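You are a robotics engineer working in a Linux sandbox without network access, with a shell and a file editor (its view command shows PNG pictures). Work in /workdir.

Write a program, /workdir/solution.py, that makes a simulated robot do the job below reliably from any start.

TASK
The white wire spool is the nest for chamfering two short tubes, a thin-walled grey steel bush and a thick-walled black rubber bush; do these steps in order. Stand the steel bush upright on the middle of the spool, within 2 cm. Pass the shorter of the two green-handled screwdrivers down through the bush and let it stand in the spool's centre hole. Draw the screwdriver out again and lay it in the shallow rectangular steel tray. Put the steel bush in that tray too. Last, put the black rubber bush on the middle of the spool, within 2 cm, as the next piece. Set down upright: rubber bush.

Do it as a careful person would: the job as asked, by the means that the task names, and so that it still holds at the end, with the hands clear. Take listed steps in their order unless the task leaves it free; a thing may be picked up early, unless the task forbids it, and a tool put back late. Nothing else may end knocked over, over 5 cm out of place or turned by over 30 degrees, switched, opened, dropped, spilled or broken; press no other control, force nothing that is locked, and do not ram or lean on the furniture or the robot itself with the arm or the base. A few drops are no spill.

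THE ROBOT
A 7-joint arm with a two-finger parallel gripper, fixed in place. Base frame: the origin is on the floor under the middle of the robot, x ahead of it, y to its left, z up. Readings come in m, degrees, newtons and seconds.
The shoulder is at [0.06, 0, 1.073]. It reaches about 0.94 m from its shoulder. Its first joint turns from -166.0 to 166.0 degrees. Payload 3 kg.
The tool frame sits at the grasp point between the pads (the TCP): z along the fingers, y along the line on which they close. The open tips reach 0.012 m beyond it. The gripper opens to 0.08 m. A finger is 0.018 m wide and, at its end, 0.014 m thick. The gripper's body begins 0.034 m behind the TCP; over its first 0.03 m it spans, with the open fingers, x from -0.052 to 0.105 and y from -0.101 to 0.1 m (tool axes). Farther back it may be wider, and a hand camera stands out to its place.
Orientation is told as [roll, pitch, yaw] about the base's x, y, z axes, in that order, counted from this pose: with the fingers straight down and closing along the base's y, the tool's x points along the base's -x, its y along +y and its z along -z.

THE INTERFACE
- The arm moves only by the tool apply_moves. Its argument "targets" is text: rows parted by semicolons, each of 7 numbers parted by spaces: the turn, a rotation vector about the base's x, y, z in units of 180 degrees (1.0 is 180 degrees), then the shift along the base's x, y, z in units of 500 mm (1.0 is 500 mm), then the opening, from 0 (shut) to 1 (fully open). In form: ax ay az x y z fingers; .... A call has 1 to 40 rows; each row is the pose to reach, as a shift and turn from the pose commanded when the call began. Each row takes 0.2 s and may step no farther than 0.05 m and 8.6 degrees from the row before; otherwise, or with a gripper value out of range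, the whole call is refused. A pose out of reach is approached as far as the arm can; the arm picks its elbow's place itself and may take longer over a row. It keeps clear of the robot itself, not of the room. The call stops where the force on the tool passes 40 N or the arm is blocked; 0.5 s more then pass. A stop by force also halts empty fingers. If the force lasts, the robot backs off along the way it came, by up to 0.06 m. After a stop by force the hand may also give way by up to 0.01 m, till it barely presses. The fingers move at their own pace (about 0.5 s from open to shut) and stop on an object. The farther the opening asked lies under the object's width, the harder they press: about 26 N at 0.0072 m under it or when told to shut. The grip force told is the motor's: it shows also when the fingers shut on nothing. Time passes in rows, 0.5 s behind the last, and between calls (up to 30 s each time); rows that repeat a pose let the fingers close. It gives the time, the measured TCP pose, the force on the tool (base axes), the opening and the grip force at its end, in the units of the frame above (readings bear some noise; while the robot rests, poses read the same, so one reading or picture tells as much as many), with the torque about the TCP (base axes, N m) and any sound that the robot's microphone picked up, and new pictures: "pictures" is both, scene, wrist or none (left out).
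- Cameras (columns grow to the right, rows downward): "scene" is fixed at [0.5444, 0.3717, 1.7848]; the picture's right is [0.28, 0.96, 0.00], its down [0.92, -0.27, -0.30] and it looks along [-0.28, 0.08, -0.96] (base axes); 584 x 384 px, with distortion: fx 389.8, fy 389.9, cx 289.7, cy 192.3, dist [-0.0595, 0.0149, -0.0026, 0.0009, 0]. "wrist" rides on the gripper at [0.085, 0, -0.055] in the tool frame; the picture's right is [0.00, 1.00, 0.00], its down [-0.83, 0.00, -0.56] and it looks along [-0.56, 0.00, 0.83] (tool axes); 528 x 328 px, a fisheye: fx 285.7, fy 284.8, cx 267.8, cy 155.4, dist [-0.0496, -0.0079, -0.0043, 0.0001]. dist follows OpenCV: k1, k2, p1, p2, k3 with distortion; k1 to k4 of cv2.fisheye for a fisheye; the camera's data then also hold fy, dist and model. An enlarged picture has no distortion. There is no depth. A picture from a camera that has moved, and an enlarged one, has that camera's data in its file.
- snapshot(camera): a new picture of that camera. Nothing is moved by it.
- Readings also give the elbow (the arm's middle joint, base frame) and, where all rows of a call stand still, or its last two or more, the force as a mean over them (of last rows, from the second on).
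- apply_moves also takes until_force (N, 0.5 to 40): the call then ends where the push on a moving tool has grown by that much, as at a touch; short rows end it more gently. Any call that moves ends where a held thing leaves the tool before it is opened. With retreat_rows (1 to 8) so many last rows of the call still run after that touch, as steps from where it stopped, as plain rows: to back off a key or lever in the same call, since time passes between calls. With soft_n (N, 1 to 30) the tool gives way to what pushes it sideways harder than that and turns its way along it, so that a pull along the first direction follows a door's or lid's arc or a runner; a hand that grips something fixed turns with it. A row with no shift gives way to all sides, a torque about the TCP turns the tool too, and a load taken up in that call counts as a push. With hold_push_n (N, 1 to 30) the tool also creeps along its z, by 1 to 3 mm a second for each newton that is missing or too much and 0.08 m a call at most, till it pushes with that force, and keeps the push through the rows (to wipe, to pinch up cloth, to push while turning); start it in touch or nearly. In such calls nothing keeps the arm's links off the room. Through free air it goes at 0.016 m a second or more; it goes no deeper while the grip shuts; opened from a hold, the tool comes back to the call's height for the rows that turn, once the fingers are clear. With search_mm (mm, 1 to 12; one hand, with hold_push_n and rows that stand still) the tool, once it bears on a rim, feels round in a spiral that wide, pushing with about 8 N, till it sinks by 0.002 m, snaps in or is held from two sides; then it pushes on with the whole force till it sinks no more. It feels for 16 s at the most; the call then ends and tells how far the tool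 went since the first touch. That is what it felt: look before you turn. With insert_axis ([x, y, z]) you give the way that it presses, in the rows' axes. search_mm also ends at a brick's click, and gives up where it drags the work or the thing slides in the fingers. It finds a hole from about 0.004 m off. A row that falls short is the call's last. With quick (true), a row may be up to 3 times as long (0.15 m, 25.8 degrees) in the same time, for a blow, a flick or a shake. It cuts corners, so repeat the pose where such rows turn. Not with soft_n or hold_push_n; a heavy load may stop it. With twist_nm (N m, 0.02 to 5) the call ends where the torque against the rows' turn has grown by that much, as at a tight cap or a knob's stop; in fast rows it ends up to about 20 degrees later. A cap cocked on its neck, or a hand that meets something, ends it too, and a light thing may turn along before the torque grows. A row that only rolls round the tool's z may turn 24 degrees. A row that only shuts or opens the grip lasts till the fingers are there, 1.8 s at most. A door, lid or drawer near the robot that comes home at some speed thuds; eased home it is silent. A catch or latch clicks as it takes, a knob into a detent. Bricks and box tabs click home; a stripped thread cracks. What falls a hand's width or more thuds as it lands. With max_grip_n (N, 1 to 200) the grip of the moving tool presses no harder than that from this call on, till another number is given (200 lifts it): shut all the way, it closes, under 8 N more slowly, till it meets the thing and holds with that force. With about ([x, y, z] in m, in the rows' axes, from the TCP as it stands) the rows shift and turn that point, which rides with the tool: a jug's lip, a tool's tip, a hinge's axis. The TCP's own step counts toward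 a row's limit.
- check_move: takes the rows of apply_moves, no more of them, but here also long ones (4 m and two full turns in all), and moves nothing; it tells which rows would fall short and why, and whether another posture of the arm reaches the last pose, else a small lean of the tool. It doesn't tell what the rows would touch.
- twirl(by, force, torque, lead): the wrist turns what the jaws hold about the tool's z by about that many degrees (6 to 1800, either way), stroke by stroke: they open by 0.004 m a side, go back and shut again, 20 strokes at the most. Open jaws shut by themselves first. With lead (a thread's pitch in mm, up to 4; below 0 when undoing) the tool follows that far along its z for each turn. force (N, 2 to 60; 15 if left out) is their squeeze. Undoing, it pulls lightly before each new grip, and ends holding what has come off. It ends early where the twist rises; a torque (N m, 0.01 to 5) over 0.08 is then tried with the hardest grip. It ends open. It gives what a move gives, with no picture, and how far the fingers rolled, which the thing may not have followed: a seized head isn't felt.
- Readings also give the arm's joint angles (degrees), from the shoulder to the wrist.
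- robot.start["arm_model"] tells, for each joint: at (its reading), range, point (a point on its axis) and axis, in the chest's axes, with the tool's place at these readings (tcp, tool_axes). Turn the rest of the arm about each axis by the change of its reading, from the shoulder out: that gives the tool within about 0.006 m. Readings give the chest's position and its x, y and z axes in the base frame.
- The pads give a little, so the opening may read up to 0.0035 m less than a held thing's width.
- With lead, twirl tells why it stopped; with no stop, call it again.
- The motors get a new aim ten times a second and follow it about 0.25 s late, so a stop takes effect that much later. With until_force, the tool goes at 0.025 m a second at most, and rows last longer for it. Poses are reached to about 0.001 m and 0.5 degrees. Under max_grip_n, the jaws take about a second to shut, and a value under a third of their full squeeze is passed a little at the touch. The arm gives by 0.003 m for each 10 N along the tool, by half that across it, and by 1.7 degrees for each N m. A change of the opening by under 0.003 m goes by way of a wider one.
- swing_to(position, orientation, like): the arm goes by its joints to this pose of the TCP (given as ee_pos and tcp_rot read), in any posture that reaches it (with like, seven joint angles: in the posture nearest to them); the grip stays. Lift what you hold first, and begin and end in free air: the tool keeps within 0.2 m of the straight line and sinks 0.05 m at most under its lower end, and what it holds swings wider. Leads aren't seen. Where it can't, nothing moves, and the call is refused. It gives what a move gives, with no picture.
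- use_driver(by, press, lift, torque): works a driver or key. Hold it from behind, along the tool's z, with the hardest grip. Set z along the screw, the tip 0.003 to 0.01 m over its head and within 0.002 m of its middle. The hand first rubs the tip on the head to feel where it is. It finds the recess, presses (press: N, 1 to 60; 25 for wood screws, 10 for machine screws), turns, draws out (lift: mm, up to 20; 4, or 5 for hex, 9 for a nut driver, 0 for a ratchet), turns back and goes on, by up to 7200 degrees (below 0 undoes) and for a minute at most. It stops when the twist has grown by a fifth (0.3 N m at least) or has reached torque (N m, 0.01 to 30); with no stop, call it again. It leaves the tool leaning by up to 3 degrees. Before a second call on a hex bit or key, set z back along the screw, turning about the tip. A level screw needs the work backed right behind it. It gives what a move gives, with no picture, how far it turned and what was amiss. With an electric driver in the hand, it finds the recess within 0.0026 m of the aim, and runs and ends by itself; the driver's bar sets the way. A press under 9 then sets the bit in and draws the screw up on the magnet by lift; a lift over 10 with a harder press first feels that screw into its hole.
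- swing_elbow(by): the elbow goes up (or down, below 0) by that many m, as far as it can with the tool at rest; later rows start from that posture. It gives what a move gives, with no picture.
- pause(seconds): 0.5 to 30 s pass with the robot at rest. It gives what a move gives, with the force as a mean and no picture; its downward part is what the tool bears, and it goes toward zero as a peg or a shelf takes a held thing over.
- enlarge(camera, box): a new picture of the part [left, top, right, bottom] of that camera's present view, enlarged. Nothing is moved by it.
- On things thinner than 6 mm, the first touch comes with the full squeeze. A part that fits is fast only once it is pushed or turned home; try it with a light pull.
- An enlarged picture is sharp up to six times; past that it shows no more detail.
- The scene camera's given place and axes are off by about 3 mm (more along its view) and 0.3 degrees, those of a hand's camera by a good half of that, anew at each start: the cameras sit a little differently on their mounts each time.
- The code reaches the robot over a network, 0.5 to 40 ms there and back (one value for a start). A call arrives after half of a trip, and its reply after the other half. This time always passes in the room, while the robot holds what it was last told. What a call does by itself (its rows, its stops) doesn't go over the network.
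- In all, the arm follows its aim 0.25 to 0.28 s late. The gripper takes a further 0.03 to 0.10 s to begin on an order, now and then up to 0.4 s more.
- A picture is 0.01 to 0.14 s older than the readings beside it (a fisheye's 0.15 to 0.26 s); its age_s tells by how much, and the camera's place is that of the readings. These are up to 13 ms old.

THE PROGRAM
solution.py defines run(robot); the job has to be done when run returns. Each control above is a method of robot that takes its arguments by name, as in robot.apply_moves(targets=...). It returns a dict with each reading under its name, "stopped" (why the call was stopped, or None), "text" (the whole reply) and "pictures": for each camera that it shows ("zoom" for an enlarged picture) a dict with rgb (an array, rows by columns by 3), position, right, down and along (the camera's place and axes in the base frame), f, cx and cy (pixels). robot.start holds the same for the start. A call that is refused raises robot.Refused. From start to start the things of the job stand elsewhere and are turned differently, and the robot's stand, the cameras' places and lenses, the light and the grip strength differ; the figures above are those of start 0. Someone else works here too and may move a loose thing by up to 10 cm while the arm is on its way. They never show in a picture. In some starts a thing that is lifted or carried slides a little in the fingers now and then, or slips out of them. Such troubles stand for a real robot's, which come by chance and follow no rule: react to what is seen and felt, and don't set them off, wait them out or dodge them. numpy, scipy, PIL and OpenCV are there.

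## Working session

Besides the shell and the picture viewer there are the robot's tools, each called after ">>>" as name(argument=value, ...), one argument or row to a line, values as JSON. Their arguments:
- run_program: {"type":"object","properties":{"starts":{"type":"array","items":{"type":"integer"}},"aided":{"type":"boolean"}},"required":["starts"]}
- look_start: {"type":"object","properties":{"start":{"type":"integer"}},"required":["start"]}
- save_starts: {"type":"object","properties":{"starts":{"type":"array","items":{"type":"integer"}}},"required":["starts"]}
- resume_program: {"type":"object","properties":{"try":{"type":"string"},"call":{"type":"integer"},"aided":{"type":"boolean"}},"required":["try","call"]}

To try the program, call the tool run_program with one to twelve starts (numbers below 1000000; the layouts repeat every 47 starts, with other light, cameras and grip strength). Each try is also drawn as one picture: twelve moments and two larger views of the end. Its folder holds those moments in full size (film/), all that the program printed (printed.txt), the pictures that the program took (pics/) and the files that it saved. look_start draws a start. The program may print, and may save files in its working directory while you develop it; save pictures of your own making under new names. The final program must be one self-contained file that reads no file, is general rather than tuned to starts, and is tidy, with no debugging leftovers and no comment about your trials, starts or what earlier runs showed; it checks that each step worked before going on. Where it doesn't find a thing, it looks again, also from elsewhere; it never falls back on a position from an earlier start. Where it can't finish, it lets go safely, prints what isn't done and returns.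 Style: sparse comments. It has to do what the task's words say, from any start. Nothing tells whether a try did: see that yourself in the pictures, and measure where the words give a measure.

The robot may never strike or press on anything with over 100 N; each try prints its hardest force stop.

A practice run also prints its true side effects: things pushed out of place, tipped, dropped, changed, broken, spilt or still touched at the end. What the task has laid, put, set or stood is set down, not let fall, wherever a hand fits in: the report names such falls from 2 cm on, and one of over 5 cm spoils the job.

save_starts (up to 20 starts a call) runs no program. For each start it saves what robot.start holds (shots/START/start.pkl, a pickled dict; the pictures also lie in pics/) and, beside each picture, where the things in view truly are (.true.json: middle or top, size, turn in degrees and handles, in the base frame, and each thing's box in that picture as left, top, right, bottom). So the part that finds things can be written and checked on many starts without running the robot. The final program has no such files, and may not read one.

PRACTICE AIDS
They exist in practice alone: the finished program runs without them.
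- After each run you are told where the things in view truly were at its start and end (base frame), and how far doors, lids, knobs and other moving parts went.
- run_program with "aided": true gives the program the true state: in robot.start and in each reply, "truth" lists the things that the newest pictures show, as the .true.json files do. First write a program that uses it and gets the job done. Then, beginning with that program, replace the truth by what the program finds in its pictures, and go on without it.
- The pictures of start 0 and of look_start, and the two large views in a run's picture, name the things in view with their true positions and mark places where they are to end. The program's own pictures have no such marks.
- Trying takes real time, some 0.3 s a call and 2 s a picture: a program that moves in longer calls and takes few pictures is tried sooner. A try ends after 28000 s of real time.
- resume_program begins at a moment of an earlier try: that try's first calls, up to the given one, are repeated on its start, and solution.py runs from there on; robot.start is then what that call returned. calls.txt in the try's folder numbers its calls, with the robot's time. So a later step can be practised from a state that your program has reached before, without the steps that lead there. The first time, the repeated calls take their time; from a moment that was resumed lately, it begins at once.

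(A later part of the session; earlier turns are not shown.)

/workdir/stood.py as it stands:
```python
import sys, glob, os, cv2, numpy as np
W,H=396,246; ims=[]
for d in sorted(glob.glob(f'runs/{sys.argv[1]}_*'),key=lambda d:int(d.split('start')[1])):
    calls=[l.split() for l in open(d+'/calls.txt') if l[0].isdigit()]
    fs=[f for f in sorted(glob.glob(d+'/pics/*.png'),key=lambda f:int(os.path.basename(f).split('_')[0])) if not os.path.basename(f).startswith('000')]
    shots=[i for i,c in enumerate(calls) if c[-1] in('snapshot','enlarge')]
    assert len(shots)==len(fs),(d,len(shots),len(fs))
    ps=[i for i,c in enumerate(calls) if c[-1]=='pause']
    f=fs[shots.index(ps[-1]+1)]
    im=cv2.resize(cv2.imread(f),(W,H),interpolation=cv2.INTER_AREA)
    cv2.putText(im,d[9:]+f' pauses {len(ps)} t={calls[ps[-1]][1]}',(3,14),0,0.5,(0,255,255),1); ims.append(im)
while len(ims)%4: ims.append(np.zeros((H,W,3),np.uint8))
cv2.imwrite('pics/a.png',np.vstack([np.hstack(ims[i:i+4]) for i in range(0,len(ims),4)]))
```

>>> run_program(
  starts=[424,425,426,427,428,429,430,431,432,433,434,435],
)

```text
start 424: the program ran to its end; ended at 245 s after 177 calls; force stops 0; side effects: none; picture: runs/050_start424/film.png
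truly, at the start (base frame, m): steel bush middle [0.634, 0.164, 0.77], turned -46.0 degrees; winding wire spool middle [0.517, 0.212, 0.788], turned 0.0 degrees; short screwdriver middle [0.533, 0.474, 0.77], turned 115.0 degrees; parts tray top [0.781, 0.119, 0.764], turned 2.0 degrees; hard rubber bush middle [0.407, 0.016, 0.773], turned 24.0 degrees; winding wire middle [0.532, 0.278, 0.77]
truly, at the end (base frame, m): steel bush middle [0.747, 0.083, 0.774], turned -121.0 degrees; winding wire spool middle [0.517, 0.212, 0.788], turned 0.0 degrees; short screwdriver middle [0.782, 0.122, 0.774], turned 2.0 degrees; parts tray top [0.781, 0.119, 0.764], turned 2.0 degrees; hard rubber bush middle [0.516, 0.213, 0.829], turned 54.0 degrees; parts tray middle [0.781, 0.119, 0.772], turned 2.0 degrees; slot insulating paper middle [0.95, -0.012, 0.76], its own corners [[0.996, -0.027, 0.76], [0.955, 0.036, 0.76], [0.904, 0.003, 0.76], [0.945, -0.06, 0.76]], 100% lying open; finned motor housing middle [1.042, 0.115, 0.827], turned 90.0 degrees; plastic tub middle [0.8, -0.21, 0.803], turned 90.0 degrees; winding wire middle [0.532, 0.278, 0.77]; leather wallet middle [0.978, -0.112, 0.774], turned 76.0 degrees; thin screwdriver middle [0.921, 0.276, 0.766], turned -143.0 degrees; hexagonal pot middle [0.943, 0.365, 0.78], turned 96.0 degrees
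truly, parts that move: combination pliers handle turns from 0 (shut) to 32 (open) degrees: 0 at the start, 0 to 0 on the way, 0 at the end; tare key slides from 0 (shut) to 2 (open) mm: -0 at the start, -0 to -0 on the way, -0 at the end

start 425: the program ran to its end; ended at 282 s after 201 calls; force stops 0; side effects: none; picture: runs/050_start425/film.png
truly, at the start (base frame, m): steel bush middle [0.214, 0.63, 0.77], turned 165.0 degrees; winding wire spool middle [0.33, 0.53, 0.787], turned -78.0 degrees; short screwdriver middle [0.043, 0.788, 0.77], turned -48.0 degrees; parts tray top [0.417, 0.72, 0.764], turned -44.0 degrees; hard rubber bush middle [0.569, 0.313, 0.773], turned -126.0 degrees; winding wire middle [0.292, 0.661, 0.775]
truly, at the end (base frame, m): steel bush middle [0.39, 0.691, 0.774], turned -169.0 degrees; winding wire spool middle [0.33, 0.53, 0.787], turned -78.0 degrees; short screwdriver middle [0.415, 0.719, 0.774], turned 136.0 degrees; parts tray top [0.417, 0.72, 0.764], turned -44.0 degrees; hard rubber bush middle [0.329, 0.53, 0.828], turned -80.0 degrees; parts tray middle [0.417, 0.72, 0.772], turned -44.0 degrees; winding wire middle [0.292, 0.661, 0.775]; slot insulating paper middle [0.645, 0.769, 0.76], its own corners [[0.688, 0.791, 0.76], [0.614, 0.806, 0.76], [0.602, 0.748, 0.76], [0.675, 0.732, 0.76]], 100% lying open; finned motor housing middle [0.62, 0.924, 0.827], turned 135.0 degrees; thin screwdriver middle [0.421, 0.952, 0.766], turned -98.0 degrees; plastic tub middle [0.679, 0.523, 0.803], turned 135.0 degrees; hexagonal pot middle [0.373, 1.031, 0.78], turned 141.0 degrees; leather wallet middle [0.736, 0.718, 0.774], turned 121.0 degrees; combination pliers handle middle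 [0.256, 1.044, 0.767], turned to 0.0 degrees (shut 0.0, open 32.0); grey fan top cover middle [0.132, 1.011, 0.833], turned 175.0 degrees; combination pliers middle [0.238, 1.035, 0.767], turned -99.0 degrees
truly, parts that move: combination pliers handle turns from 0 (shut) to 32 (open) degrees: 0 at the start, 0 to 0 on the way, 0 at the end; tare key slides from 0 (shut) to 2 (open) mm: -0 at the start, -0 to -0 on the way, -0 at the end

start 426: the program ran to its end; ended at 277 s after 183 calls; force stops 0; side effects: none; picture: runs/050_start426/film.png
truly, at the start (base frame, m): steel bush middle [0.572, 0.555, 0.77], turned 160.0 degrees; winding wire spool middle [0.45, 0.02, 0.788], turned 64.0 degrees; short screwdriver middle [0.444, 0.49, 0.77], turned -23.0 degrees; parts tray top [0.774, 0.077, 0.764], turned -83.0 degrees; hard rubber bush middle [0.621, 0.048, 0.773], turned 1.0 degrees; winding wire middle [0.5, -0.015, 0.767]
truly, at the end (base frame, m): steel bush middle [0.805, 0.118, 0.774], turned -117.0 degrees; winding wire spool middle [0.45, 0.021, 0.788], turned 64.0 degrees; short screwdriver middle [0.773, 0.075, 0.774], turned -58.0 degrees; parts tray top [0.774, 0.077, 0.764], turned -83.0 degrees; hard rubber bush middle [0.451, 0.021, 0.829], turned 2.0 degrees; parts tray middle [0.774, 0.077, 0.772], turned -83.0 degrees; slot insulating paper middle [0.95, 0.088, 0.76], its own corners [[0.996, 0.073, 0.76], [0.955, 0.136, 0.76], [0.904, 0.103, 0.76], [0.945, 0.041, 0.76]], 100% lying open; plastic tub middle [0.8, -0.11, 0.803], turned 90.0 degrees; finned motor housing middle [1.042, 0.215, 0.827], turned 90.0 degrees; leather wallet middle [0.978, -0.012, 0.774], turned 76.0 degrees; thin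 screwdriver middle [0.921, 0.376, 0.766], turned -143.0 degrees; winding wire middle [0.5, -0.015, 0.767]; hexagonal pot middle [0.943, 0.465, 0.78], turned 96.0 degrees; burnt fan stator middle [1.06, -0.17, 0.837], turned 110.0 degrees; burnt fan bottom cover middle [1.06, -0.17, 0.778], turned 110.0 degrees
truly, parts that move: combination pliers handle turns from 0 (shut) to 32 (open) degrees: 0 at the start, 0 to 0 on the way, 0 at the end; tare key slides from 0 (shut) to 2 (open) mm: -0 at the start, -0 to -0 on the way, -0 at the end

start 427: the program ran to its end; ended at 274 s after 194 calls; force stops 0; side effects: none; picture: runs/050_start427/film.png
truly, at the start (base frame, m): steel bush middle [0.221, 0.693, 0.77], turned 141.0 degrees; winding wire spool middle [0.39, 0.495, 0.787], turned -156.0 degrees; short screwdriver middle [0.322, 0.658, 0.77], turned 52.0 degrees; parts tray top [0.573, 0.663, 0.764], turned 35.0 degrees; hard rubber bush middle [0.492, 0.346, 0.773], turned -19.0 degrees; winding wire middle [0.441, 0.591, 0.777]
truly, at the end (base frame, m): steel bush middle [0.526, 0.671, 0.774], turned -167.0 degrees; winding wire spool middle [0.39, 0.495, 0.787], turned -156.0 degrees; short screwdriver middle [0.579, 0.659, 0.774], turned 36.0 degrees; parts tray top [0.573, 0.663, 0.764], turned 35.0 degrees; hard rubber bush middle [0.389, 0.496, 0.828], turned 14.0 degrees; parts tray middle [0.573, 0.663, 0.772], turned 35.0 degrees; winding wire middle [0.441, 0.591, 0.777]; plastic tub middle [0.75, 0.523, 0.803], turned 135.0 degrees; slot insulating paper middle [0.716, 0.769, 0.76], its own corners [[0.758, 0.791, 0.76], [0.685, 0.806, 0.76], [0.673, 0.748, 0.76], [0.746, 0.732, 0.76]], 100% lying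 open; leather wallet middle [0.806, 0.718, 0.774], turned 121.0 degrees; finned motor housing middle [0.691, 0.924, 0.827], turned 135.0 degrees; thin screwdriver middle [0.491, 0.952, 0.766], turned -98.0 degrees
truly, parts that move: combination pliers handle turns from 0 (shut) to 32 (open) degrees: 0 at the start, 0 to 0 on the way, 0 at the end

start 428: the program ran to its end; ended at 269 s after 201 calls; force stops 0; side effects: none; picture: runs/050_start428/film.png
truly, at the start (base frame, m): steel bush middle [0.109, 0.662, 0.77], turned 158.0 degrees; winding wire spool middle [0.328, 0.615, 0.787], turned 165.0 degrees; short screwdriver middle [-0.003, 0.714, 0.77], turned -159.0 degrees; parts tray top [0.521, 0.675, 0.764], turned -53.0 degrees; hard rubber bush middle [0.461, 0.52, 0.773], turned 95.0 degrees
truly, at the end (base frame, m): steel bush middle [0.566, 0.618, 0.774], turned -71.0 degrees; winding wire spool middle [0.328, 0.615, 0.787], turned 165.0 degrees; short screwdriver middle [0.522, 0.671, 0.774], turned -3.0 degrees; parts tray top [0.521, 0.675, 0.764], turned -53.0 degrees; hard rubber bush middle [0.326, 0.615, 0.828], turned 109.0 degrees; parts tray middle [0.521, 0.675, 0.772], turned -53.0 degrees; plastic tub middle [0.679, 0.523, 0.803], turned 135.0 degrees; winding wire middle [0.41, 0.673, 0.78]; slot insulating paper middle [0.645, 0.769, 0.76], its own corners [[0.688, 0.791, 0.76], [0.614, 0.806, 0.76], [0.602, 0.748, 0.76], [0.675, 0.732, 0.76]], 100% lying open; leather wallet middle [0.736, 0.718, 0.774], turned 121.0 degrees; finned motor housing middle [0.62, 0.924, 0.827], turned 135.0 degrees; burnt fan stator middle [0.905, 0.665, 0.837], turned 155.0 degrees; burnt fan bottom cover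 middle [0.905, 0.665, 0.778], turned 155.0 degrees; rewound fan stator middle [0.884, 0.389, 0.837], turned -155.0 degrees; thin screwdriver middle [0.421, 0.952, 0.766], turned -98.0 degrees; rewound fan bottom cover middle [0.884, 0.389, 0.778], turned -155.0 degrees
truly, parts that move: combination pliers handle turns from 0 (shut) to 32 (open) degrees: 0 at the start, 0 to 0 on the way, 0 at the end; tare key slides from 0 (shut) to 2 (open) mm: -0 at the start, -0 to -0 on the way, -0 at the end
the steel bush slipped out of the fingers; trying again

start 429: the program ran to its end; ended at 281 s after 218 calls; force stops 0; side effects: none; picture: runs/050_start429/film.png
truly, at the start (base frame, m): steel bush middle [0.303, 0.552, 0.77], turned -35.0 degrees; winding wire spool middle [0.257, 0.445, 0.787], turned -168.0 degrees; short screwdriver middle [0.215, 0.607, 0.77], turned 78.0 degrees; parts tray top [0.539, 0.629, 0.764], turned 47.0 degrees; hard rubber bush middle [0.472, 0.22, 0.773], turned -156.0 degrees; winding wire middle [0.32, 0.529, 0.78]
truly, at the end (base frame, m): steel bush middle [0.537, 0.58, 0.774], turned -153.0 degrees; winding wire spool middle [0.257, 0.445, 0.787], turned -168.0 degrees; short screwdriver middle [0.536, 0.63, 0.774], turned 47.0 degrees; parts tray top [0.539, 0.629, 0.764], turned 47.0 degrees; hard rubber bush middle [0.257, 0.445, 0.828], turned -90.0 degrees; parts tray middle [0.539, 0.629, 0.772], turned 47.0 degrees; winding wire middle [0.289, 0.512, 0.805]; plastic tub middle [0.75, 0.453, 0.803], turned 135.0 degrees; slot insulating paper middle [0.716, 0.699, 0.76], its own corners [[0.758, 0.72, 0.76], [0.685, 0.736, 0.76], [0.673, 0.677, 0.76], [0.746, 0.662, 0.76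]], 100% lying open; finned motor housing middle [0.691, 0.853, 0.827], turned 135.0 degrees; leather wallet middle [0.806, 0.647, 0.774], turned 121.0 degrees; thin screwdriver middle [0.491, 0.882, 0.766], turned -98.0 degrees; hexagonal pot middle [0.444, 0.96, 0.78], turned 141.0 degrees
truly, parts that move: combination pliers handle turns from 0 (shut) to 32 (open) degrees: 0 at the start, 0 to 0 on the way, 0 at the end

start 430: the program ran to its end; ended at 248 s after 192 calls; force stops 0; side effects: none; picture: runs/050_start430/film.png
truly, at the start (base frame, m): steel bush middle [0.141, 0.788, 0.77], turned 64.0 degrees; winding wire spool middle [0.376, 0.506, 0.787], turned -29.0 degrees; short screwdriver middle [0.185, 0.536, 0.77], turned -34.0 degrees; parts tray top [0.557, 0.615, 0.764], turned 99.0 degrees; hard rubber bush middle [0.566, 0.358, 0.773], turned -155.0 degrees; winding wire middle [0.272, 0.488, 0.762]; parts tray middle [0.557, 0.615, 0.772], turned 99.0 degrees
truly, at the end (base frame, m): steel bush middle [0.518, 0.612, 0.774], turned 28.0 degrees; winding wire spool middle [0.376, 0.506, 0.787], turned -29.0 degrees; short screwdriver middle [0.557, 0.617, 0.774], turned 99.0 degrees; parts tray top [0.557, 0.615, 0.764], turned 99.0 degrees; hard rubber bush middle [0.378, 0.507, 0.828], turned -116.0 degrees; parts tray middle [0.557, 0.615, 0.772], turned 99.0 degrees; slot insulating paper middle [0.751, 0.734, 0.76], its own corners [[0.794, 0.756, 0.76], [0.72, 0.771, 0.76], [0.708, 0.712, 0.76], [0.781, 0.697, 0.76]], 100% lying open; plastic tub middle [0.785, 0.488, 0.803], turned 135.0 degrees; winding wire middle [0.272, 0.488, 0.762]; finned motor housing middle [0.726, 0.888, 0.827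], turned 135.0 degrees; leather wallet middle [0.842, 0.683, 0.774], turned 121.0 degrees; thin screwdriver middle [0.527, 0.917, 0.766], turned -98.0 degrees; hexagonal pot middle [0.479, 0.996, 0.78], turned 141.0 degrees
truly, parts that move: combination pliers handle turns from 0 (shut) to 32 (open) degrees: 0 at the start, 0 to 0 on the way, 0 at the end; tare key slides from 0 (shut) to 2 (open) mm: -0 at the start, -0 to -0 on the way, -0 at the end

start 431: the program ran to its end; ended at 245 s after 181 calls; force stops 0; side effects: none; picture: runs/050_start431/film.png
truly, at the start (base frame, m): steel bush middle [0.246, 0.666, 0.77], turned -42.0 degrees; winding wire spool middle [0.282, 0.493, 0.787], turned -150.0 degrees; short screwdriver middle [0.012, 0.583, 0.77], turned -18.0 degrees; parts tray top [0.522, 0.457, 0.764], turned 40.0 degrees; hard rubber bush middle [0.575, 0.322, 0.773], turned -51.0 degrees; winding wire middle [0.325, 0.595, 0.776]
truly, at the end (base frame, m): steel bush middle [0.472, 0.462, 0.774], turned -64.0 degrees; winding wire spool middle [0.282, 0.493, 0.787], turned -150.0 degrees; short screwdriver middle [0.517, 0.422, 0.774], turned -116.0 degrees; parts tray top [0.522, 0.457, 0.764], turned 40.0 degrees; hard rubber bush middle [0.282, 0.495, 0.828], turned -21.0 degrees; parts tray middle [0.522, 0.457, 0.772], turned 40.0 degrees; winding wire middle [0.325, 0.595, 0.776]; plastic tub middle [0.714, 0.417, 0.803], turned 135.0 degrees; slot insulating paper middle [0.68, 0.663, 0.76], its own corners [[0.723, 0.685, 0.76], [0.65, 0.7, 0.76], [0.637, 0.642, 0.76], [0.711, 0.626, 0.76]], 100% lying open; leather wallet middle [0.771, 0.612, 0.774], turned 121.0 degrees; finned motor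 housing middle [0.655, 0.818, 0.827], turned 135.0 degrees
truly, parts that move: combination pliers handle turns from 0 (shut) to 32 (open) degrees: 0 at the start, 0 to 0 on the way, 0 at the end; tare key slides from 0 (shut) to 2 (open) mm: -0 at the start, -0 to -0 on the way, -0 at the end

start 432: the program ran to its end; ended at 316 s after 244 calls; force stops 0; side effects: none; picture: runs/050_start432/film.png
truly, at the start (base frame, m): steel bush middle [0.676, 0.49, 0.77], turned -95.0 degrees; winding wire spool middle [0.656, 0.069, 0.787], turned -175.0 degrees; short screwdriver middle [0.515, 0.585, 0.77], turned 69.0 degrees; parts tray top [0.756, 0.274, 0.764], turned 33.0 degrees; hard rubber bush middle [0.55, 0.137, 0.773], turned 118.0 degrees; winding wire middle [0.735, 0.143, 0.778]
truly, at the end (base frame, m): steel bush middle [0.705, 0.286, 0.774], turned -22.0 degrees; winding wire spool middle [0.656, 0.069, 0.787], turned -175.0 degrees; short screwdriver middle [0.756, 0.274, 0.774], turned 32.0 degrees; parts tray top [0.756, 0.274, 0.764], turned 33.0 degrees; hard rubber bush middle [0.656, 0.069, 0.828], turned 101.0 degrees; parts tray middle [0.756, 0.274, 0.772], turned 33.0 degrees; winding wire middle [0.735, 0.143, 0.778]; grey fan top cover middle [0.858, 0.622, 0.833], turned 130.0 degrees; grey fan bottom cover middle [0.858, 0.622, 0.794], turned 130.0 degrees; thin screwdriver middle [1.021, 0.376, 0.766], turned -143.0 degrees; combination pliers handle middle [0.969, 0.558, 0.767], turned to 0.0 degrees (shut 0.0, open 32.0); hexagonal pot middle [1.043, 0.465, 0.78], turned 96.0 degrees; combination pliers middle [0.951, 0.564, 0.767], turned -144.0 degrees
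truly, parts that move: combination pliers handle turns from 0 (shut) to 32 (open) degrees: 0 at the start, 0 to 0 on the way, 0 at the end; tare key slides from 0 (shut) to 2 (open) mm: -0 at the start, -0 to -0 on the way, -0 at the end
the steel bush slipped out of the fingers; trying again
the steel bush slipped out of the fingers; trying again
the short screwdriver slipped out of the fingers; trying again

start 433: the program ran to its end; ended at 523 s after 386 calls; force stops 0; side effects: none; picture: runs/050_start433/film.png
truly, at the start (base frame, m): steel bush middle [0.237, 0.689, 0.77], turned -155.0 degrees; winding wire spool middle [0.261, 0.518, 0.787], turned -56.0 degrees; short screwdriver middle [0.217, 0.759, 0.77], turned -128.0 degrees; parts tray top [0.566, 0.636, 0.764], turned 135.0 degrees; hard rubber bush middle [0.461, 0.499, 0.773], turned -7.0 degrees; winding wire middle [0.16, 0.55, 0.76]
truly, at the end (base frame, m): steel bush middle [0.564, 0.584, 0.774], turned 125.0 degrees; winding wire spool middle [0.261, 0.518, 0.787], turned -56.0 degrees; short screwdriver middle [0.566, 0.636, 0.774], turned -21.0 degrees; parts tray top [0.566, 0.636, 0.764], turned 135.0 degrees; hard rubber bush middle [0.262, 0.519, 0.828], turned 4.0 degrees; parts tray middle [0.566, 0.636, 0.772], turned 135.0 degrees; plastic tub middle [0.75, 0.523, 0.803], turned 135.0 degrees; slot insulating paper middle [0.716, 0.769, 0.76], its own corners [[0.758, 0.791, 0.76], [0.685, 0.806, 0.76], [0.673, 0.748, 0.76], [0.746, 0.732, 0.76]], 100% lying open; leather wallet middle [0.806, 0.718, 0.774], turned 121.0 degrees; finned motor housing middle [0.691, 0.924, 0.827], turned 135.0 degrees
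truly, parts that move: combination pliers handle turns from 0 (shut) to 32 (open) degrees: 0 at the start, 0 to 0 on the way, 0 at the end; tare key slides from 0 (shut) to 2 (open) mm: -0 at the start, -0 to -0 on the way, -0 at the end
the short screwdriver slipped out of the fingers; trying again
the short screwdriver slipped out of the fingers; trying again
the screwdriver did not go through the bush into the hole; trying again
the screwdriver did not go through the bush into the hole; trying again
the screwdriver did not go through the bush into the hole; trying again
the short screwdriver slipped out of the fingers; trying again

start 434: the program ran to its end; ended at 250 s after 175 calls; force stops 0; side effects: none; picture: runs/050_start434/film.png
truly, at the start (base frame, m): steel bush middle [0.221, 0.626, 0.77], turned -25.0 degrees; winding wire spool middle [0.349, 0.416, 0.787], turned -43.0 degrees; short screwdriver middle [0.344, 0.563, 0.77], turned -36.0 degrees; parts tray top [0.428, 0.739, 0.764], turned 138.0 degrees; hard rubber bush middle [0.445, 0.474, 0.773], turned 101.0 degrees
truly, at the end (base frame, m): steel bush middle [0.481, 0.744, 0.774], turned 144.0 degrees; winding wire spool middle [0.349, 0.416, 0.787], turned -43.0 degrees; short screwdriver middle [0.411, 0.721, 0.774], turned 138.0 degrees; parts tray top [0.428, 0.739, 0.764], turned 138.0 degrees; hard rubber bush middle [0.35, 0.416, 0.828], turned 131.0 degrees; parts tray middle [0.428, 0.739, 0.772], turned 138.0 degrees; slot insulating paper middle [0.716, 0.769, 0.76], its own corners [[0.758, 0.791, 0.76], [0.685, 0.806, 0.76], [0.673, 0.748, 0.76], [0.746, 0.732, 0.76]], 100% lying open; finned motor housing middle [0.691, 0.924,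 0.827], turned 135.0 degrees; thin screwdriver middle [0.491, 0.952, 0.766], turned -98.0 degrees; plastic tub middle [0.75, 0.523, 0.803], turned 135.0 degrees; leather wallet middle [0.806, 0.718, 0.774], turned 121.0 degrees; hexagonal pot middle [0.444, 1.031, 0.78], turned 141.0 degrees; winding wire middle [0.245, 0.426, 0.755]; combination pliers handle middle [0.327, 1.044, 0.767], turned to 0.0 degrees (shut 0.0, open 32.0); grey fan top cover middle [0.202, 1.011, 0.833], turned 175.0 degrees; combination pliers middle [0.309, 1.036, 0.767], turned -99.0 degrees
truly, parts that move: combination pliers handle turns from 0 (shut) to 32 (open) degrees: 0 at the start, 0 to 0 on the way, 0 at the end

start 435: the program ran to its end; ended at 303 s after 222 calls; force stops 0; side effects: none; picture: runs/050_start435/film.png
truly, at the start (base frame, m): steel bush middle [0.247, 0.579, 0.77], turned -50.0 degrees; winding wire spool middle [0.32, 0.424, 0.787], turned 1.0 degrees; short screwdriver middle [0.211, 0.677, 0.77], turned -24.0 degrees; parts tray top [0.602, 0.58, 0.764], turned -35.0 degrees; hard rubber bush middle [0.544, 0.381, 0.773], turned -120.0 degrees
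truly, at the end (base frame, m): steel bush middle [0.594, 0.631, 0.774], turned 127.0 degrees; winding wire spool middle [0.32, 0.424, 0.787], turned 1.0 degrees; short screwdriver middle [0.602, 0.581, 0.774], turned -11.0 degrees; parts tray top [0.602, 0.58, 0.764], turned -35.0 degrees; hard rubber bush middle [0.325, 0.42, 0.828], turned -89.0 degrees; parts tray middle [0.602, 0.58, 0.772], turned -35.0 degrees; slot insulating paper middle [0.716, 0.699, 0.76], its own corners [[0.758, 0.72, 0.76], [0.685, 0.736, 0.76], [0.673, 0.677, 0.76], [0.746, 0.662, 0.76]], 100% lying open; plastic tub middle [0.75, 0.453, 0.803], turned 135.0 degrees; finned motor housing middle [0.691, 0.853, 0.827], turned 135.0 degrees; leather wallet middle [0.806, 0.647, 0.774], turned 121.0 degrees; thin screwdriver middle [0.491, 0.882, 0.766], turned -98.0 degrees; hexagonal pot middle [0.444, 0.96, 0.78], turned 141.0 degrees; burnt fan stator middle [0.976, 0.594, 0.837], turned 155.0 degrees
truly, parts that move: combination pliers handle turns from 0 (shut) to 32 (open) degrees: 0 at the start, 0 to 0 on the way, 0 at the end
```

```bash
cd /workdir && python stood.py 050 && cmp solution.py runs/050_start435/solution.py
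```

```text
(no output)
```

View /workdir/pics/a.png

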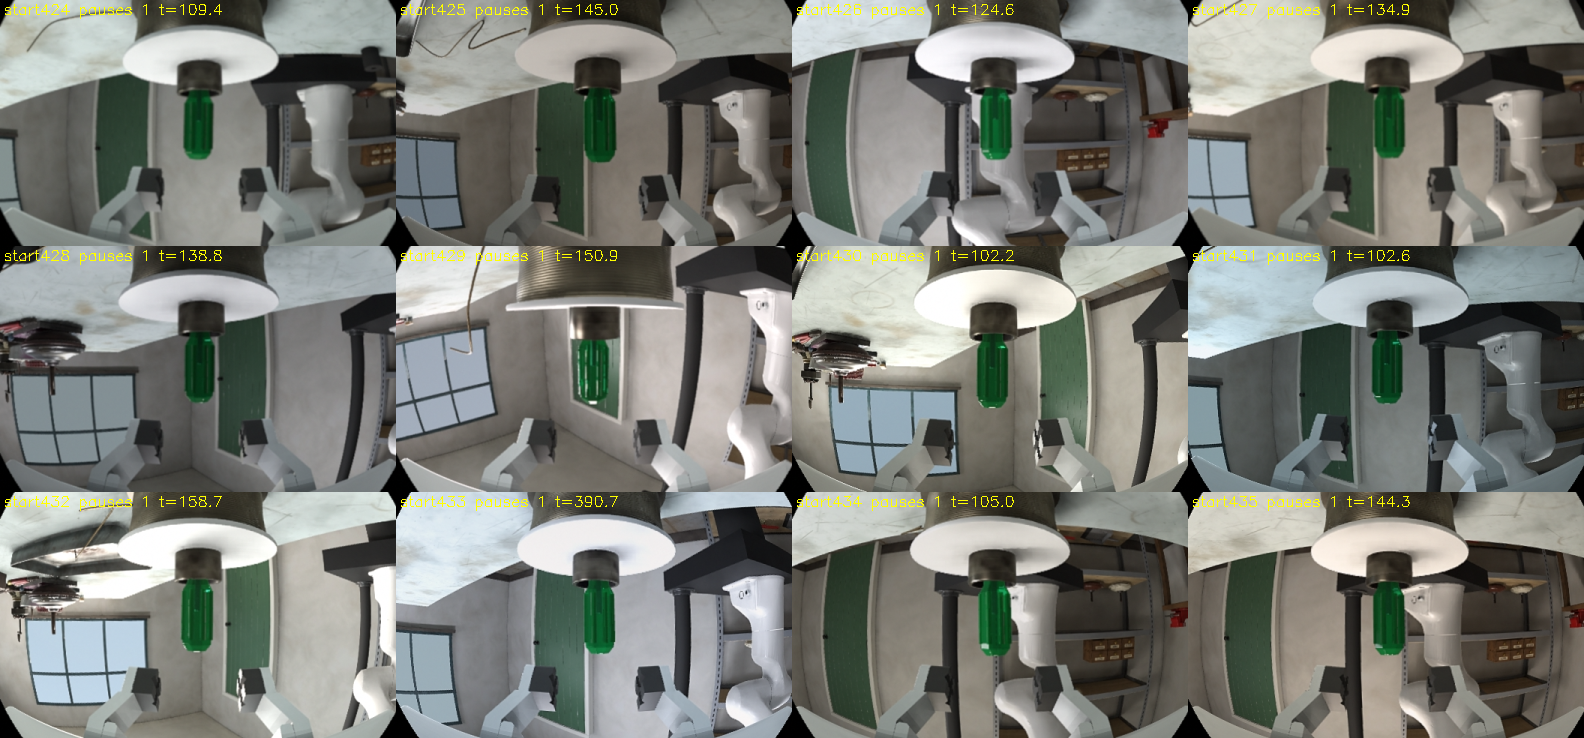

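>>> run_program(
  starts=[436,437,438,439,440,441,447,450,457,462,467,468],
)

```text
start 436: the program ran to its end; ended at 235 s after 166 calls; force stops 0; side effects: none; picture: runs/051_start436/film.png
truly, at the start (base frame, m): steel bush middle [0.589, 0.284, 0.77], turned -113.0 degrees; winding wire spool middle [0.52, 0.089, 0.788], turned 54.0 degrees; short screwdriver middle [0.499, 0.358, 0.77], turned 173.0 degrees; parts tray top [0.864, 0.122, 0.764], turned 90.0 degrees; hard rubber bush middle [0.512, -0.122, 0.773], turned -126.0 degrees; winding wire middle [0.561, 0.063, 0.766]
truly, at the end (base frame, m): steel bush middle [0.902, 0.158, 0.774], turned 23.0 degrees; winding wire spool middle [0.52, 0.089, 0.788], turned 54.0 degrees; short screwdriver middle [0.861, 0.095, 0.774], turned -65.0 degrees; parts tray top [0.864, 0.122, 0.764], turned 90.0 degrees; hard rubber bush middle [0.52, 0.089, 0.829], turned -96.0 degrees; parts tray middle [0.864, 0.122, 0.772], turned 90.0 degrees; finned motor housing middle [1.092, 0.165, 0.827], turned 90.0 degrees; slot insulating paper middle [1.0, 0.038, 0.76], its own corners [[1.046, 0.023, 0.76], [1.005, 0.086, 0.76], [0.954, 0.053, 0.76], [0.995, -0.01, 0.76]], 100% lying open; thin screwdriver middle [0.971, 0.326, 0.766], turned -143.0 degrees; leather wallet middle [1.028, -0.062, 0.774], turned 76.0 degrees; plastic tub middle [0.85, -0.16, 0.803], turned 90.0 degrees; hexagonal pot middle [0.993, 0.415, 0.78], turned 96.0 degrees; winding wire middle [0.561, 0.063, 0.766]; combination pliers handle middle [0.92, 0.507, 0.767], turned to 0.0 degrees (shut 0.0, open 32.0); old fan top cover middle [1.153, 0.418, 0.817], turned 90.0 degrees; combination pliers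 middle [0.901, 0.514, 0.767], turned -144.0 degrees
truly, parts that move: combination pliers handle turns from 0 (shut) to 32 (open) degrees: 0 at the start, 0 to 0 on the way, 0 at the end

start 437: the program ran to its end; ended at 235 s after 171 calls; force stops 0; side effects: none; picture: runs/051_start437/film.png
truly, at the start (base frame, m): steel bush middle [0.583, 0.46, 0.77], turned 169.0 degrees; winding wire spool middle [0.589, 0.23, 0.788], turned 116.0 degrees; short screwdriver middle [0.46, 0.46, 0.77], turned -54.0 degrees; parts tray top [0.771, 0.046, 0.764], turned 89.0 degrees; hard rubber bush middle [0.582, 0.069, 0.773], turned -132.0 degrees
truly, at the end (base frame, m): steel bush middle [0.737, 0.008, 0.774], turned 63.0 degrees; winding wire spool middle [0.589, 0.231, 0.788], turned 116.0 degrees; short screwdriver middle [0.776, 0.044, 0.774], turned -91.0 degrees; parts tray top [0.771, 0.046, 0.764], turned 89.0 degrees; hard rubber bush middle [0.588, 0.231, 0.829], turned -119.0 degrees; parts tray middle [0.771, 0.046, 0.772], turned 89.0 degrees; plastic tub middle [0.8, -0.21, 0.803], turned 90.0 degrees; slot insulating paper middle [0.95, -0.012, 0.76], its own corners [[0.996, -0.027, 0.76], [0.955, 0.036, 0.76], [0.904, 0.003, 0.76], [0.945, -0.059, 0.76]], 100% lying open; winding wire middle [0.649, 0.249, 0.766]; leather wallet middle [0.978, -0.112, 0.774], turned 76.0 degrees; finned motor housing middle [1.042, 0.115, 0.827], turned 90.0 degrees; thin screwdriver middle [0.921, 0.276, 0.766], turned -143.0 degrees; hexagonal pot middle [0.943, 0.365, 0.78], turned 96.0 degrees
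truly, parts that move: combination pliers handle turns from 0 (shut) to 32 (open) degrees: 0 at the start, 0 to 0 on the way, 0 at the end; tare key slides from 0 (shut) to 2 (open) mm: -0 at the start, -0 to -0 on the way, -0 at the end

start 438: the program ran to its end; ended at 320 s after 211 calls; force stops 0; side effects: none; picture: runs/051_start438/film.png
truly, at the start (base frame, m): steel bush middle [0.198, 0.754, 0.77], turned -63.0 degrees; winding wire spool middle [0.154, 0.602, 0.787], turned -143.0 degrees; short screwdriver middle [-0.008, 0.761, 0.77], turned -86.0 degrees; parts tray top [0.387, 0.699, 0.764], turned 113.0 degrees; hard rubber bush middle [0.313, 0.433, 0.773], turned -106.0 degrees; plastic tub middle [0.679, 0.523, 0.803], turned 135.0 degrees
truly, at the end (base frame, m): steel bush middle [0.434, 0.68, 0.774], turned -146.0 degrees; winding wire spool middle [0.154, 0.602, 0.787], turned -143.0 degrees; short screwdriver middle [0.386, 0.699, 0.774], turned 88.0 degrees; parts tray top [0.387, 0.699, 0.764], turned 113.0 degrees; hard rubber bush middle [0.152, 0.603, 0.828], turned -105.0 degrees; parts tray middle [0.387, 0.699, 0.772], turned 113.0 degrees; plastic tub middle [0.679, 0.523, 0.803], turned 135.0 degrees; slot insulating paper middle [0.645, 0.769, 0.76], its own corners [[0.688, 0.791, 0.76], [0.614, 0.806, 0.76], [0.602, 0.748, 0.76], [0.675, 0.732, 0.76]], 100% lying open; winding wire middle [0.182, 0.707, 0.776]; finned motor housing middle [0.62, 0.924, 0.827], turned 135.0 degrees; leather wallet middle [0.736, 0.718, 0.774], turned 121.0 degrees; thin screwdriver middle [0.421, 0.952, 0.766], turned -98.0 degrees; hexagonal pot middle [0.373, 1.031, 0.78], turned 141.0 degrees
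truly, parts that move: combination pliers handle turns from 0 (shut) to 32 (open) degrees: 0 at the start, 0 to 0 on the way, 0 at the end; tare key slides from 0 (shut) to 2 (open) mm: -0 at the start, -0 to -0 on the way, -0 at the end

start 439: the program ran to its end; ended at 257 s after 184 calls; force stops 0; side effects: none; picture: runs/051_start439/film.png
truly, at the start (base frame, m): steel bush middle [0.421, 0.318, 0.77], turned 148.0 degrees; winding wire spool middle [0.585, 0.337, 0.788], turned 116.0 degrees; short screwdriver middle [0.474, 0.564, 0.77], turned 168.0 degrees; parts tray top [0.76, 0.057, 0.764], turned -170.0 degrees; hard rubber bush middle [0.55, 0.082, 0.773], turned -24.0 degrees; plastic tub middle [0.8, -0.11, 0.803], turned 90.0 degrees; parts tray middle [0.76, 0.057, 0.772], turned -170.0 degrees
truly, at the end (base frame, m): steel bush middle [0.79, 0.1, 0.774], turned 60.0 degrees; winding wire spool middle [0.585, 0.337, 0.788], turned 117.0 degrees; short screwdriver middle [0.76, 0.053, 0.774], turned -14.0 degrees; parts tray top [0.76, 0.057, 0.764], turned -170.0 degrees; hard rubber bush middle [0.584, 0.336, 0.829], turned -9.0 degrees; parts tray middle [0.76, 0.057, 0.772], turned -170.0 degrees; slot insulating paper middle [0.95, 0.088, 0.76], its own corners [[0.996, 0.073, 0.76], [0.955, 0.136, 0.76], [0.904, 0.103, 0.76], [0.945, 0.04, 0.76]], 100% lying open; plastic tub middle [0.8, -0.11, 0.803], turned 90.0 degrees; finned motor housing middle [1.042, 0.215, 0.827], turned 90.0 degrees; leather wallet middle [0.978, -0.012, 0.774], turned 76.0 degrees; winding wire middle [0.618, 0.366, 0.767]; thin screwdriver middle [0.921, 0.376, 0.766], turned -143.0 degrees; hexagonal pot middle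 [0.943, 0.465, 0.78], turned 96.0 degrees
truly, parts that move: combination pliers handle turns from 0 (shut) to 32 (open) degrees: 0 at the start, 0 to 0 on the way, 0 at the end; tare key slides from 0 (shut) to 2 (open) mm: -0 at the start, -0 to -0 on the way, -0 at the end

start 440: the program ran to its end; ended at 113 s after 117 calls; force stops 0; side effects: none; picture: runs/051_start440/film.png
truly, at the start (base frame, m): steel bush middle [0.057, 0.875, 0.77], turned 179.0 degrees; winding wire spool middle [0.326, 0.486, 0.787], turned -137.0 degrees; short screwdriver middle [0.026, 0.738, 0.77], turned 19.0 degrees; parts tray top [0.505, 0.723, 0.764], turned -3.0 degrees; hard rubber bush middle [0.559, 0.486, 0.773], turned 5.0 degrees; winding wire middle [0.344, 0.594, 0.776]
truly, at the end (base frame, m): steel bush middle [0.057, 0.875, 0.77], turned 179.0 degrees; winding wire spool middle [0.326, 0.486, 0.787], turned -137.0 degrees; short screwdriver middle [0.026, 0.738, 0.77], turned 19.0 degrees; parts tray top [0.505, 0.723, 0.764], turned -3.0 degrees; hard rubber bush middle [0.559, 0.486, 0.773], turned 5.0 degrees; oil can middle [0.916, 0.223, 0.853], turned 155.0 degrees
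truly, parts that move: bushes drawer slides from 0 (shut) to 110 (open) mm: 0 at the start, 0 to 0 on the way, 0 at the end; pins drawer slides from 0 (shut) to 110 (open) mm: 0 at the start, 0 to 0 on the way, 0 at the end; bolts drawer slides from 0 (shut) to 110 (open) mm: 0 at the start, 0 to 0 on the way, 0 at the end
Giving up: the spool and the tray and the short screwdriver and the steel bush and the rubber bush could not be found.
Not done: the job could not be begun.

start 441: the program ran to its end; ended at 290 s after 200 calls; force stops 0; side effects: none; picture: runs/051_start441/film.png
truly, at the start (base frame, m): steel bush middle [0.173, 0.556, 0.77], turned -173.0 degrees; winding wire spool middle [0.359, 0.541, 0.787], turned 23.0 degrees; short screwdriver middle [0.299, 0.663, 0.77], turned -132.0 degrees; parts tray top [0.573, 0.672, 0.764], turned 147.0 degrees; hard rubber bush middle [0.433, 0.468, 0.773], turned -56.0 degrees; winding wire middle [0.271, 0.578, 0.794]
truly, at the end (base frame, m): steel bush middle [0.545, 0.693, 0.774], turned 3.0 degrees; winding wire spool middle [0.359, 0.541, 0.787], turned 23.0 degrees; short screwdriver middle [0.597, 0.658, 0.774], turned 17.0 degrees; parts tray top [0.573, 0.672, 0.764], turned 147.0 degrees; hard rubber bush middle [0.36, 0.541, 0.828], turned -56.0 degrees; parts tray middle [0.573, 0.672, 0.772], turned 147.0 degrees; slot insulating paper middle [0.716, 0.769, 0.76], its own corners [[0.758, 0.791, 0.76], [0.685, 0.806, 0.76], [0.673, 0.748, 0.76], [0.746, 0.732, 0.76]], 100% lying open; winding wire middle [0.271, 0.578, 0.794]; plastic tub middle [0.75, 0.523, 0.803], turned 135.0 degrees; finned motor housing middle [0.691, 0.924, 0.827], turned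 135.0 degrees; leather wallet middle [0.806, 0.718, 0.774], turned 121.0 degrees; thin screwdriver middle [0.491, 0.952, 0.766], turned -98.0 degrees; hexagonal pot middle [0.444, 1.031, 0.78], turned 141.0 degrees
truly, parts that move: combination pliers handle turns from 0 (shut) to 32 (open) degrees: 0 at the start, 0 to 0 on the way, 0 at the end

start 447: the program ran to its end; ended at 383 s after 282 calls; force stops 0; side effects: none; picture: runs/051_start447/film.png
truly, at the start (base frame, m): steel bush middle [0.173, 0.8, 0.77], turned 151.0 degrees; winding wire spool middle [0.467, 0.471, 0.787], turned 161.0 degrees; short screwdriver middle [0.244, 0.621, 0.77], turned -46.0 degrees; parts tray top [0.548, 0.713, 0.764], turned -137.0 degrees; hard rubber bush middle [0.632, 0.293, 0.773], turned -67.0 degrees
truly, at the end (base frame, m): steel bush middle [0.522, 0.635, 0.774], turned 16.0 degrees; winding wire spool middle [0.467, 0.471, 0.787], turned 161.0 degrees; short screwdriver middle [0.545, 0.712, 0.774], turned 46.0 degrees; parts tray top [0.546, 0.711, 0.764], turned -137.0 degrees; hard rubber bush middle [0.469, 0.47, 0.828], turned 120.0 degrees; winding wire middle [0.531, 0.528, 0.778]; parts tray middle [0.546, 0.711, 0.772], turned -137.0 degrees; plastic tub middle [0.785, 0.488, 0.803], turned 135.0 degrees; slot insulating paper middle [0.751, 0.734, 0.76], its own corners [[0.794, 0.756, 0.76], [0.72, 0.771, 0.76], [0.708, 0.712, 0.76], [0.781, 0.697, 0.76]], 100% lying open; leather wallet middle [0.842, 0.683, 0.774], turned 121.0 degrees; finned motor housing middle [0.726, 0.888, 0.827], turned 135.0 degrees; thin screwdriver middle [0.527, 0.917, 0.766], turned -98.0 degrees
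truly, parts that move: combination pliers handle turns from 0 (shut) to 32 (open) degrees: 0 at the start, 0 to 0 on the way, 0 at the end; tare key slides from 0 (shut) to 2 (open) mm: -0 at the start, -0 to -0 on the way, -0 at the end
the short screwdriver slipped out of the fingers; trying again
the screwdriver did not go through the bush into the hole; trying again
the rubber bush slipped out of the fingers; trying again

start 450: the program ran to its end; ended at 247 s after 186 calls; force stops 0; side effects: none; picture: runs/051_start450/film.png
truly, at the start (base frame, m): steel bush middle [0.417, 0.37, 0.77], turned -54.0 degrees; winding wire spool middle [0.485, 0.127, 0.787], turned -38.0 degrees; short screwdriver middle [0.45, 0.687, 0.77], turned 72.0 degrees; parts tray top [0.686, 0.116, 0.764], turned -69.0 degrees; hard rubber bush middle [0.565, -0.071, 0.773], turned -40.0 degrees; plastic tub middle [0.8, -0.11, 0.803], turned 90.0 degrees; parts tray middle [0.686, 0.116, 0.772], turned -69.0 degrees; winding wire middle [0.38, 0.126, 0.759]
truly, at the end (base frame, m): steel bush middle [0.71, 0.162, 0.774], turned -50.0 degrees; winding wire spool middle [0.485, 0.127, 0.787], turned -38.0 degrees; short screwdriver middle [0.658, 0.128, 0.774], turned 136.0 degrees; parts tray top [0.686, 0.116, 0.764], turned -69.0 degrees; hard rubber bush middle [0.484, 0.126, 0.828], turned -14.0 degrees; parts tray middle [0.686, 0.116, 0.772], turned -69.0 degrees; plastic tub middle [0.8, -0.11, 0.803], turned 90.0 degrees; slot insulating paper middle [0.95, 0.088, 0.76], its own corners [[0.996, 0.073, 0.76], [0.955, 0.136, 0.76], [0.904, 0.103, 0.76], [0.945, 0.04, 0.76]], 100% lying open; finned motor housing middle [1.042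, 0.215, 0.827], turned 90.0 degrees; leather wallet middle [0.978, -0.012, 0.774], turned 76.0 degrees; winding wire middle [0.38, 0.126, 0.759]; thin screwdriver middle [0.921, 0.376, 0.766], turned -143.0 degrees; hexagonal pot middle [0.943, 0.465, 0.78], turned 96.0 degrees
truly, parts that move: tare key slides from 0 (shut) to 2 (open) mm: -0 at the start, -0 to -0 on the way, -0 at the end; combination pliers handle turns from 0 (shut) to 32 (open) degrees: 0 at the start, 0 to 0 on the way, 0 at the end

start 457: the program ran to its end; ended at 357 s after 271 calls; force stops 0; side effects: none; picture: runs/051_start457/film.png
truly, at the start (base frame, m): steel bush middle [0.351, 0.59, 0.77], turned 18.0 degrees; winding wire spool middle [0.214, 0.573, 0.787], turned -49.0 degrees; short screwdriver middle [0.263, 0.798, 0.77], turned 30.0 degrees; parts tray top [0.575, 0.596, 0.764], turned -126.0 degrees; hard rubber bush middle [0.678, 0.329, 0.773], turned 163.0 degrees
truly, at the end (base frame, m): steel bush middle [0.584, 0.544, 0.774], turned -66.0 degrees; winding wire spool middle [0.214, 0.572, 0.787], turned -49.0 degrees; short screwdriver middle [0.577, 0.595, 0.774], turned 28.0 degrees; parts tray top [0.575, 0.596, 0.764], turned -126.0 degrees; hard rubber bush middle [0.214, 0.566, 0.828], turned -163.0 degrees; parts tray middle [0.575, 0.596, 0.772], turned -126.0 degrees; plastic tub middle [0.75, 0.523, 0.803], turned 135.0 degrees; slot insulating paper middle [0.716, 0.769, 0.76], its own corners [[0.758, 0.791, 0.76], [0.685, 0.806, 0.76], [0.673, 0.748, 0.76], [0.746, 0.732, 0.76]], 100% lying open; leather wallet middle [0.806, 0.718, 0.774], turned 121.0 degrees; finned motor housing middle [0.691, 0.924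, 0.827], turned 135.0 degrees; rewound fan stator middle [0.955, 0.389, 0.837], turned -155.0 degrees
truly, parts that move: combination pliers handle turns from 0 (shut) to 32 (open) degrees: 0 at the start, 0 to 0 on the way, 0 at the end
the rubber bush slipped out of the fingers; trying again
the rubber bush slipped out of the fingers; trying again

start 462: the program ran to its end; ended at 330 s after 233 calls; force stops 0; side effects: none; picture: runs/051_start462/film.png
truly, at the start (base frame, m): steel bush middle [0.223, 0.504, 0.77], turned 153.0 degrees; winding wire spool middle [0.322, 0.445, 0.787], turned 36.0 degrees; short screwdriver middle [-0.017, 0.817, 0.77], turned -133.0 degrees; parts tray top [0.581, 0.631, 0.764], turned -37.0 degrees; hard rubber bush middle [0.455, 0.299, 0.773], turned -43.0 degrees; winding wire middle [0.289, 0.352, 0.74]
truly, at the end (base frame, m): steel bush middle [0.585, 0.577, 0.774], turned 26.0 degrees; winding wire spool middle [0.322, 0.445, 0.787], turned 36.0 degrees; short screwdriver middle [0.581, 0.625, 0.774], turned -12.0 degrees; parts tray top [0.581, 0.631, 0.764], turned -37.0 degrees; hard rubber bush middle [0.321, 0.443, 0.828], turned -27.0 degrees; parts tray middle [0.581, 0.631, 0.772], turned -37.0 degrees; plastic tub middle [0.75, 0.523, 0.803], turned 135.0 degrees; slot insulating paper middle [0.716, 0.769, 0.76], its own corners [[0.758, 0.791, 0.76], [0.685, 0.806, 0.76], [0.673, 0.748, 0.76], [0.746, 0.732, 0.76]], 100% lying open; leather wallet middle [0.806, 0.718, 0.774], turned 121.0 degrees; finned motor housing middle [0.691, 0.924, 0.827], turned 135.0 degrees; winding wire middle [0.289, 0.352, 0.74]; burnt fan stator middle [0.976, 0.665, 0.837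], turned 155.0 degrees
truly, parts that move: tare key slides from 0 (shut) to 2 (open) mm: -0 at the start, -0 to -0 on the way, -0 at the end; combination pliers handle turns from 0 (shut) to 32 (open) degrees: 0 at the start, 0 to 0 on the way, 0 at the end

start 467: the program ran to its end; ended at 248 s after 173 calls; force stops 0; side effects: none; picture: runs/051_start467/film.png
truly, at the start (base frame, m): steel bush middle [0.647, 0.291, 0.77], turned -21.0 degrees; winding wire spool middle [0.505, 0.195, 0.787], turned 120.0 degrees; short screwdriver middle [0.52, 0.614, 0.77], turned 144.0 degrees; parts tray top [0.832, 0.103, 0.764], turned -171.0 degrees; hard rubber bush middle [0.623, -0.091, 0.773], turned 75.0 degrees; winding wire middle [0.607, 0.159, 0.775]; parts tray middle [0.832, 0.103, 0.772], turned -171.0 degrees
truly, at the end (base frame, m): steel bush middle [0.801, 0.06, 0.774], turned -103.0 degrees; winding wire spool middle [0.505, 0.195, 0.787], turned 120.0 degrees; short screwdriver middle [0.829, 0.104, 0.774], turned 8.0 degrees; parts tray top [0.832, 0.103, 0.764], turned -171.0 degrees; hard rubber bush middle [0.505, 0.196, 0.828], turned 106.0 degrees; parts tray middle [0.832, 0.103, 0.772], turned -171.0 degrees; winding wire middle [0.607, 0.159, 0.775]; plastic tub middle [0.85, -0.16, 0.803], turned 90.0 degrees; slot insulating paper middle [1.0, 0.038, 0.76], its own corners [[1.046, 0.023, 0.76], [1.005, 0.086, 0.76], [0.954, 0.053, 0.76], [0.995, -0.01, 0.76]], 100% lying open; finned motor housing middle [1.092, 0.165, 0.827], turned 90.0 degrees; leather wallet middle [1.028, -0.062, 0.774], turned 76.0 degrees; thin screwdriver middle [0.971, 0.326, 0.766], turned -143.0 degrees
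truly, parts that move: combination pliers handle turns from 0 (shut) to 32 (open) degrees: 0 at the start, 0 to 0 on the way, 0 at the end; tare key slides from 0 (shut) to 2 (open) mm: -0 at the start, -0 to -0 on the way, -0 at the end

start 468: the program ran to its end; ended at 311 s after 234 calls; force stops 0; side effects: none; picture: runs/051_start468/film.png
truly, at the start (base frame, m): steel bush middle [0.219, 0.639, 0.77], turned -55.0 degrees; winding wire spool middle [0.088, 0.576, 0.787], turned -99.0 degrees; short screwdriver middle [-0.039, 0.741, 0.77], turned -176.0 degrees; parts tray top [0.397, 0.65, 0.764], turned -136.0 degrees; hard rubber bush middle [0.303, 0.371, 0.773], turned 28.0 degrees; parts tray middle [0.397, 0.65, 0.772], turned -136.0 degrees; winding wire middle [0.061, 0.698, 0.776]; plastic tub middle [0.643, 0.488, 0.803], turned 135.0 degrees
truly, at the end (base frame, m): steel bush middle [0.398, 0.601, 0.774], turned -154.0 degrees; winding wire spool middle [0.088, 0.576, 0.787], turned -99.0 degrees; short screwdriver middle [0.401, 0.651, 0.774], turned 43.0 degrees; parts tray top [0.397, 0.65, 0.764], turned -136.0 degrees; hard rubber bush middle [0.089, 0.576, 0.828], turned 59.0 degrees; parts tray middle [0.397, 0.65, 0.772], turned -136.0 degrees; plastic tub middle [0.643, 0.488, 0.803], turned 135.0 degrees; slot insulating paper middle [0.609, 0.734, 0.76], its own corners [[0.652, 0.756, 0.76], [0.579, 0.771, 0.76], [0.567, 0.712, 0.76], [0.64, 0.697, 0.76]], 100% lying open; finned motor housing middle [0.585, 0.888, 0.827], turned 135.0 degrees; leather wallet middle [0.7, 0.683, 0.774], turned 121.0 degrees; winding wire middle [0.061, 0.698, 0.776]; thin screwdriver middle [0.385, 0.917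, 0.766], turned -98.0 degrees; hexagonal pot middle [0.338, 0.996, 0.78], turned 141.0 degrees
truly, parts that move: combination pliers handle turns from 0 (shut) to 32 (open) degrees: 0 at the start, 0 to 0 on the way, 0 at the end; tare key slides from 0 (shut) to 2 (open) mm: -0 at the start, -0 to -0 on the way, -0 at the end
the steel bush slipped out of the fingers; trying again
```

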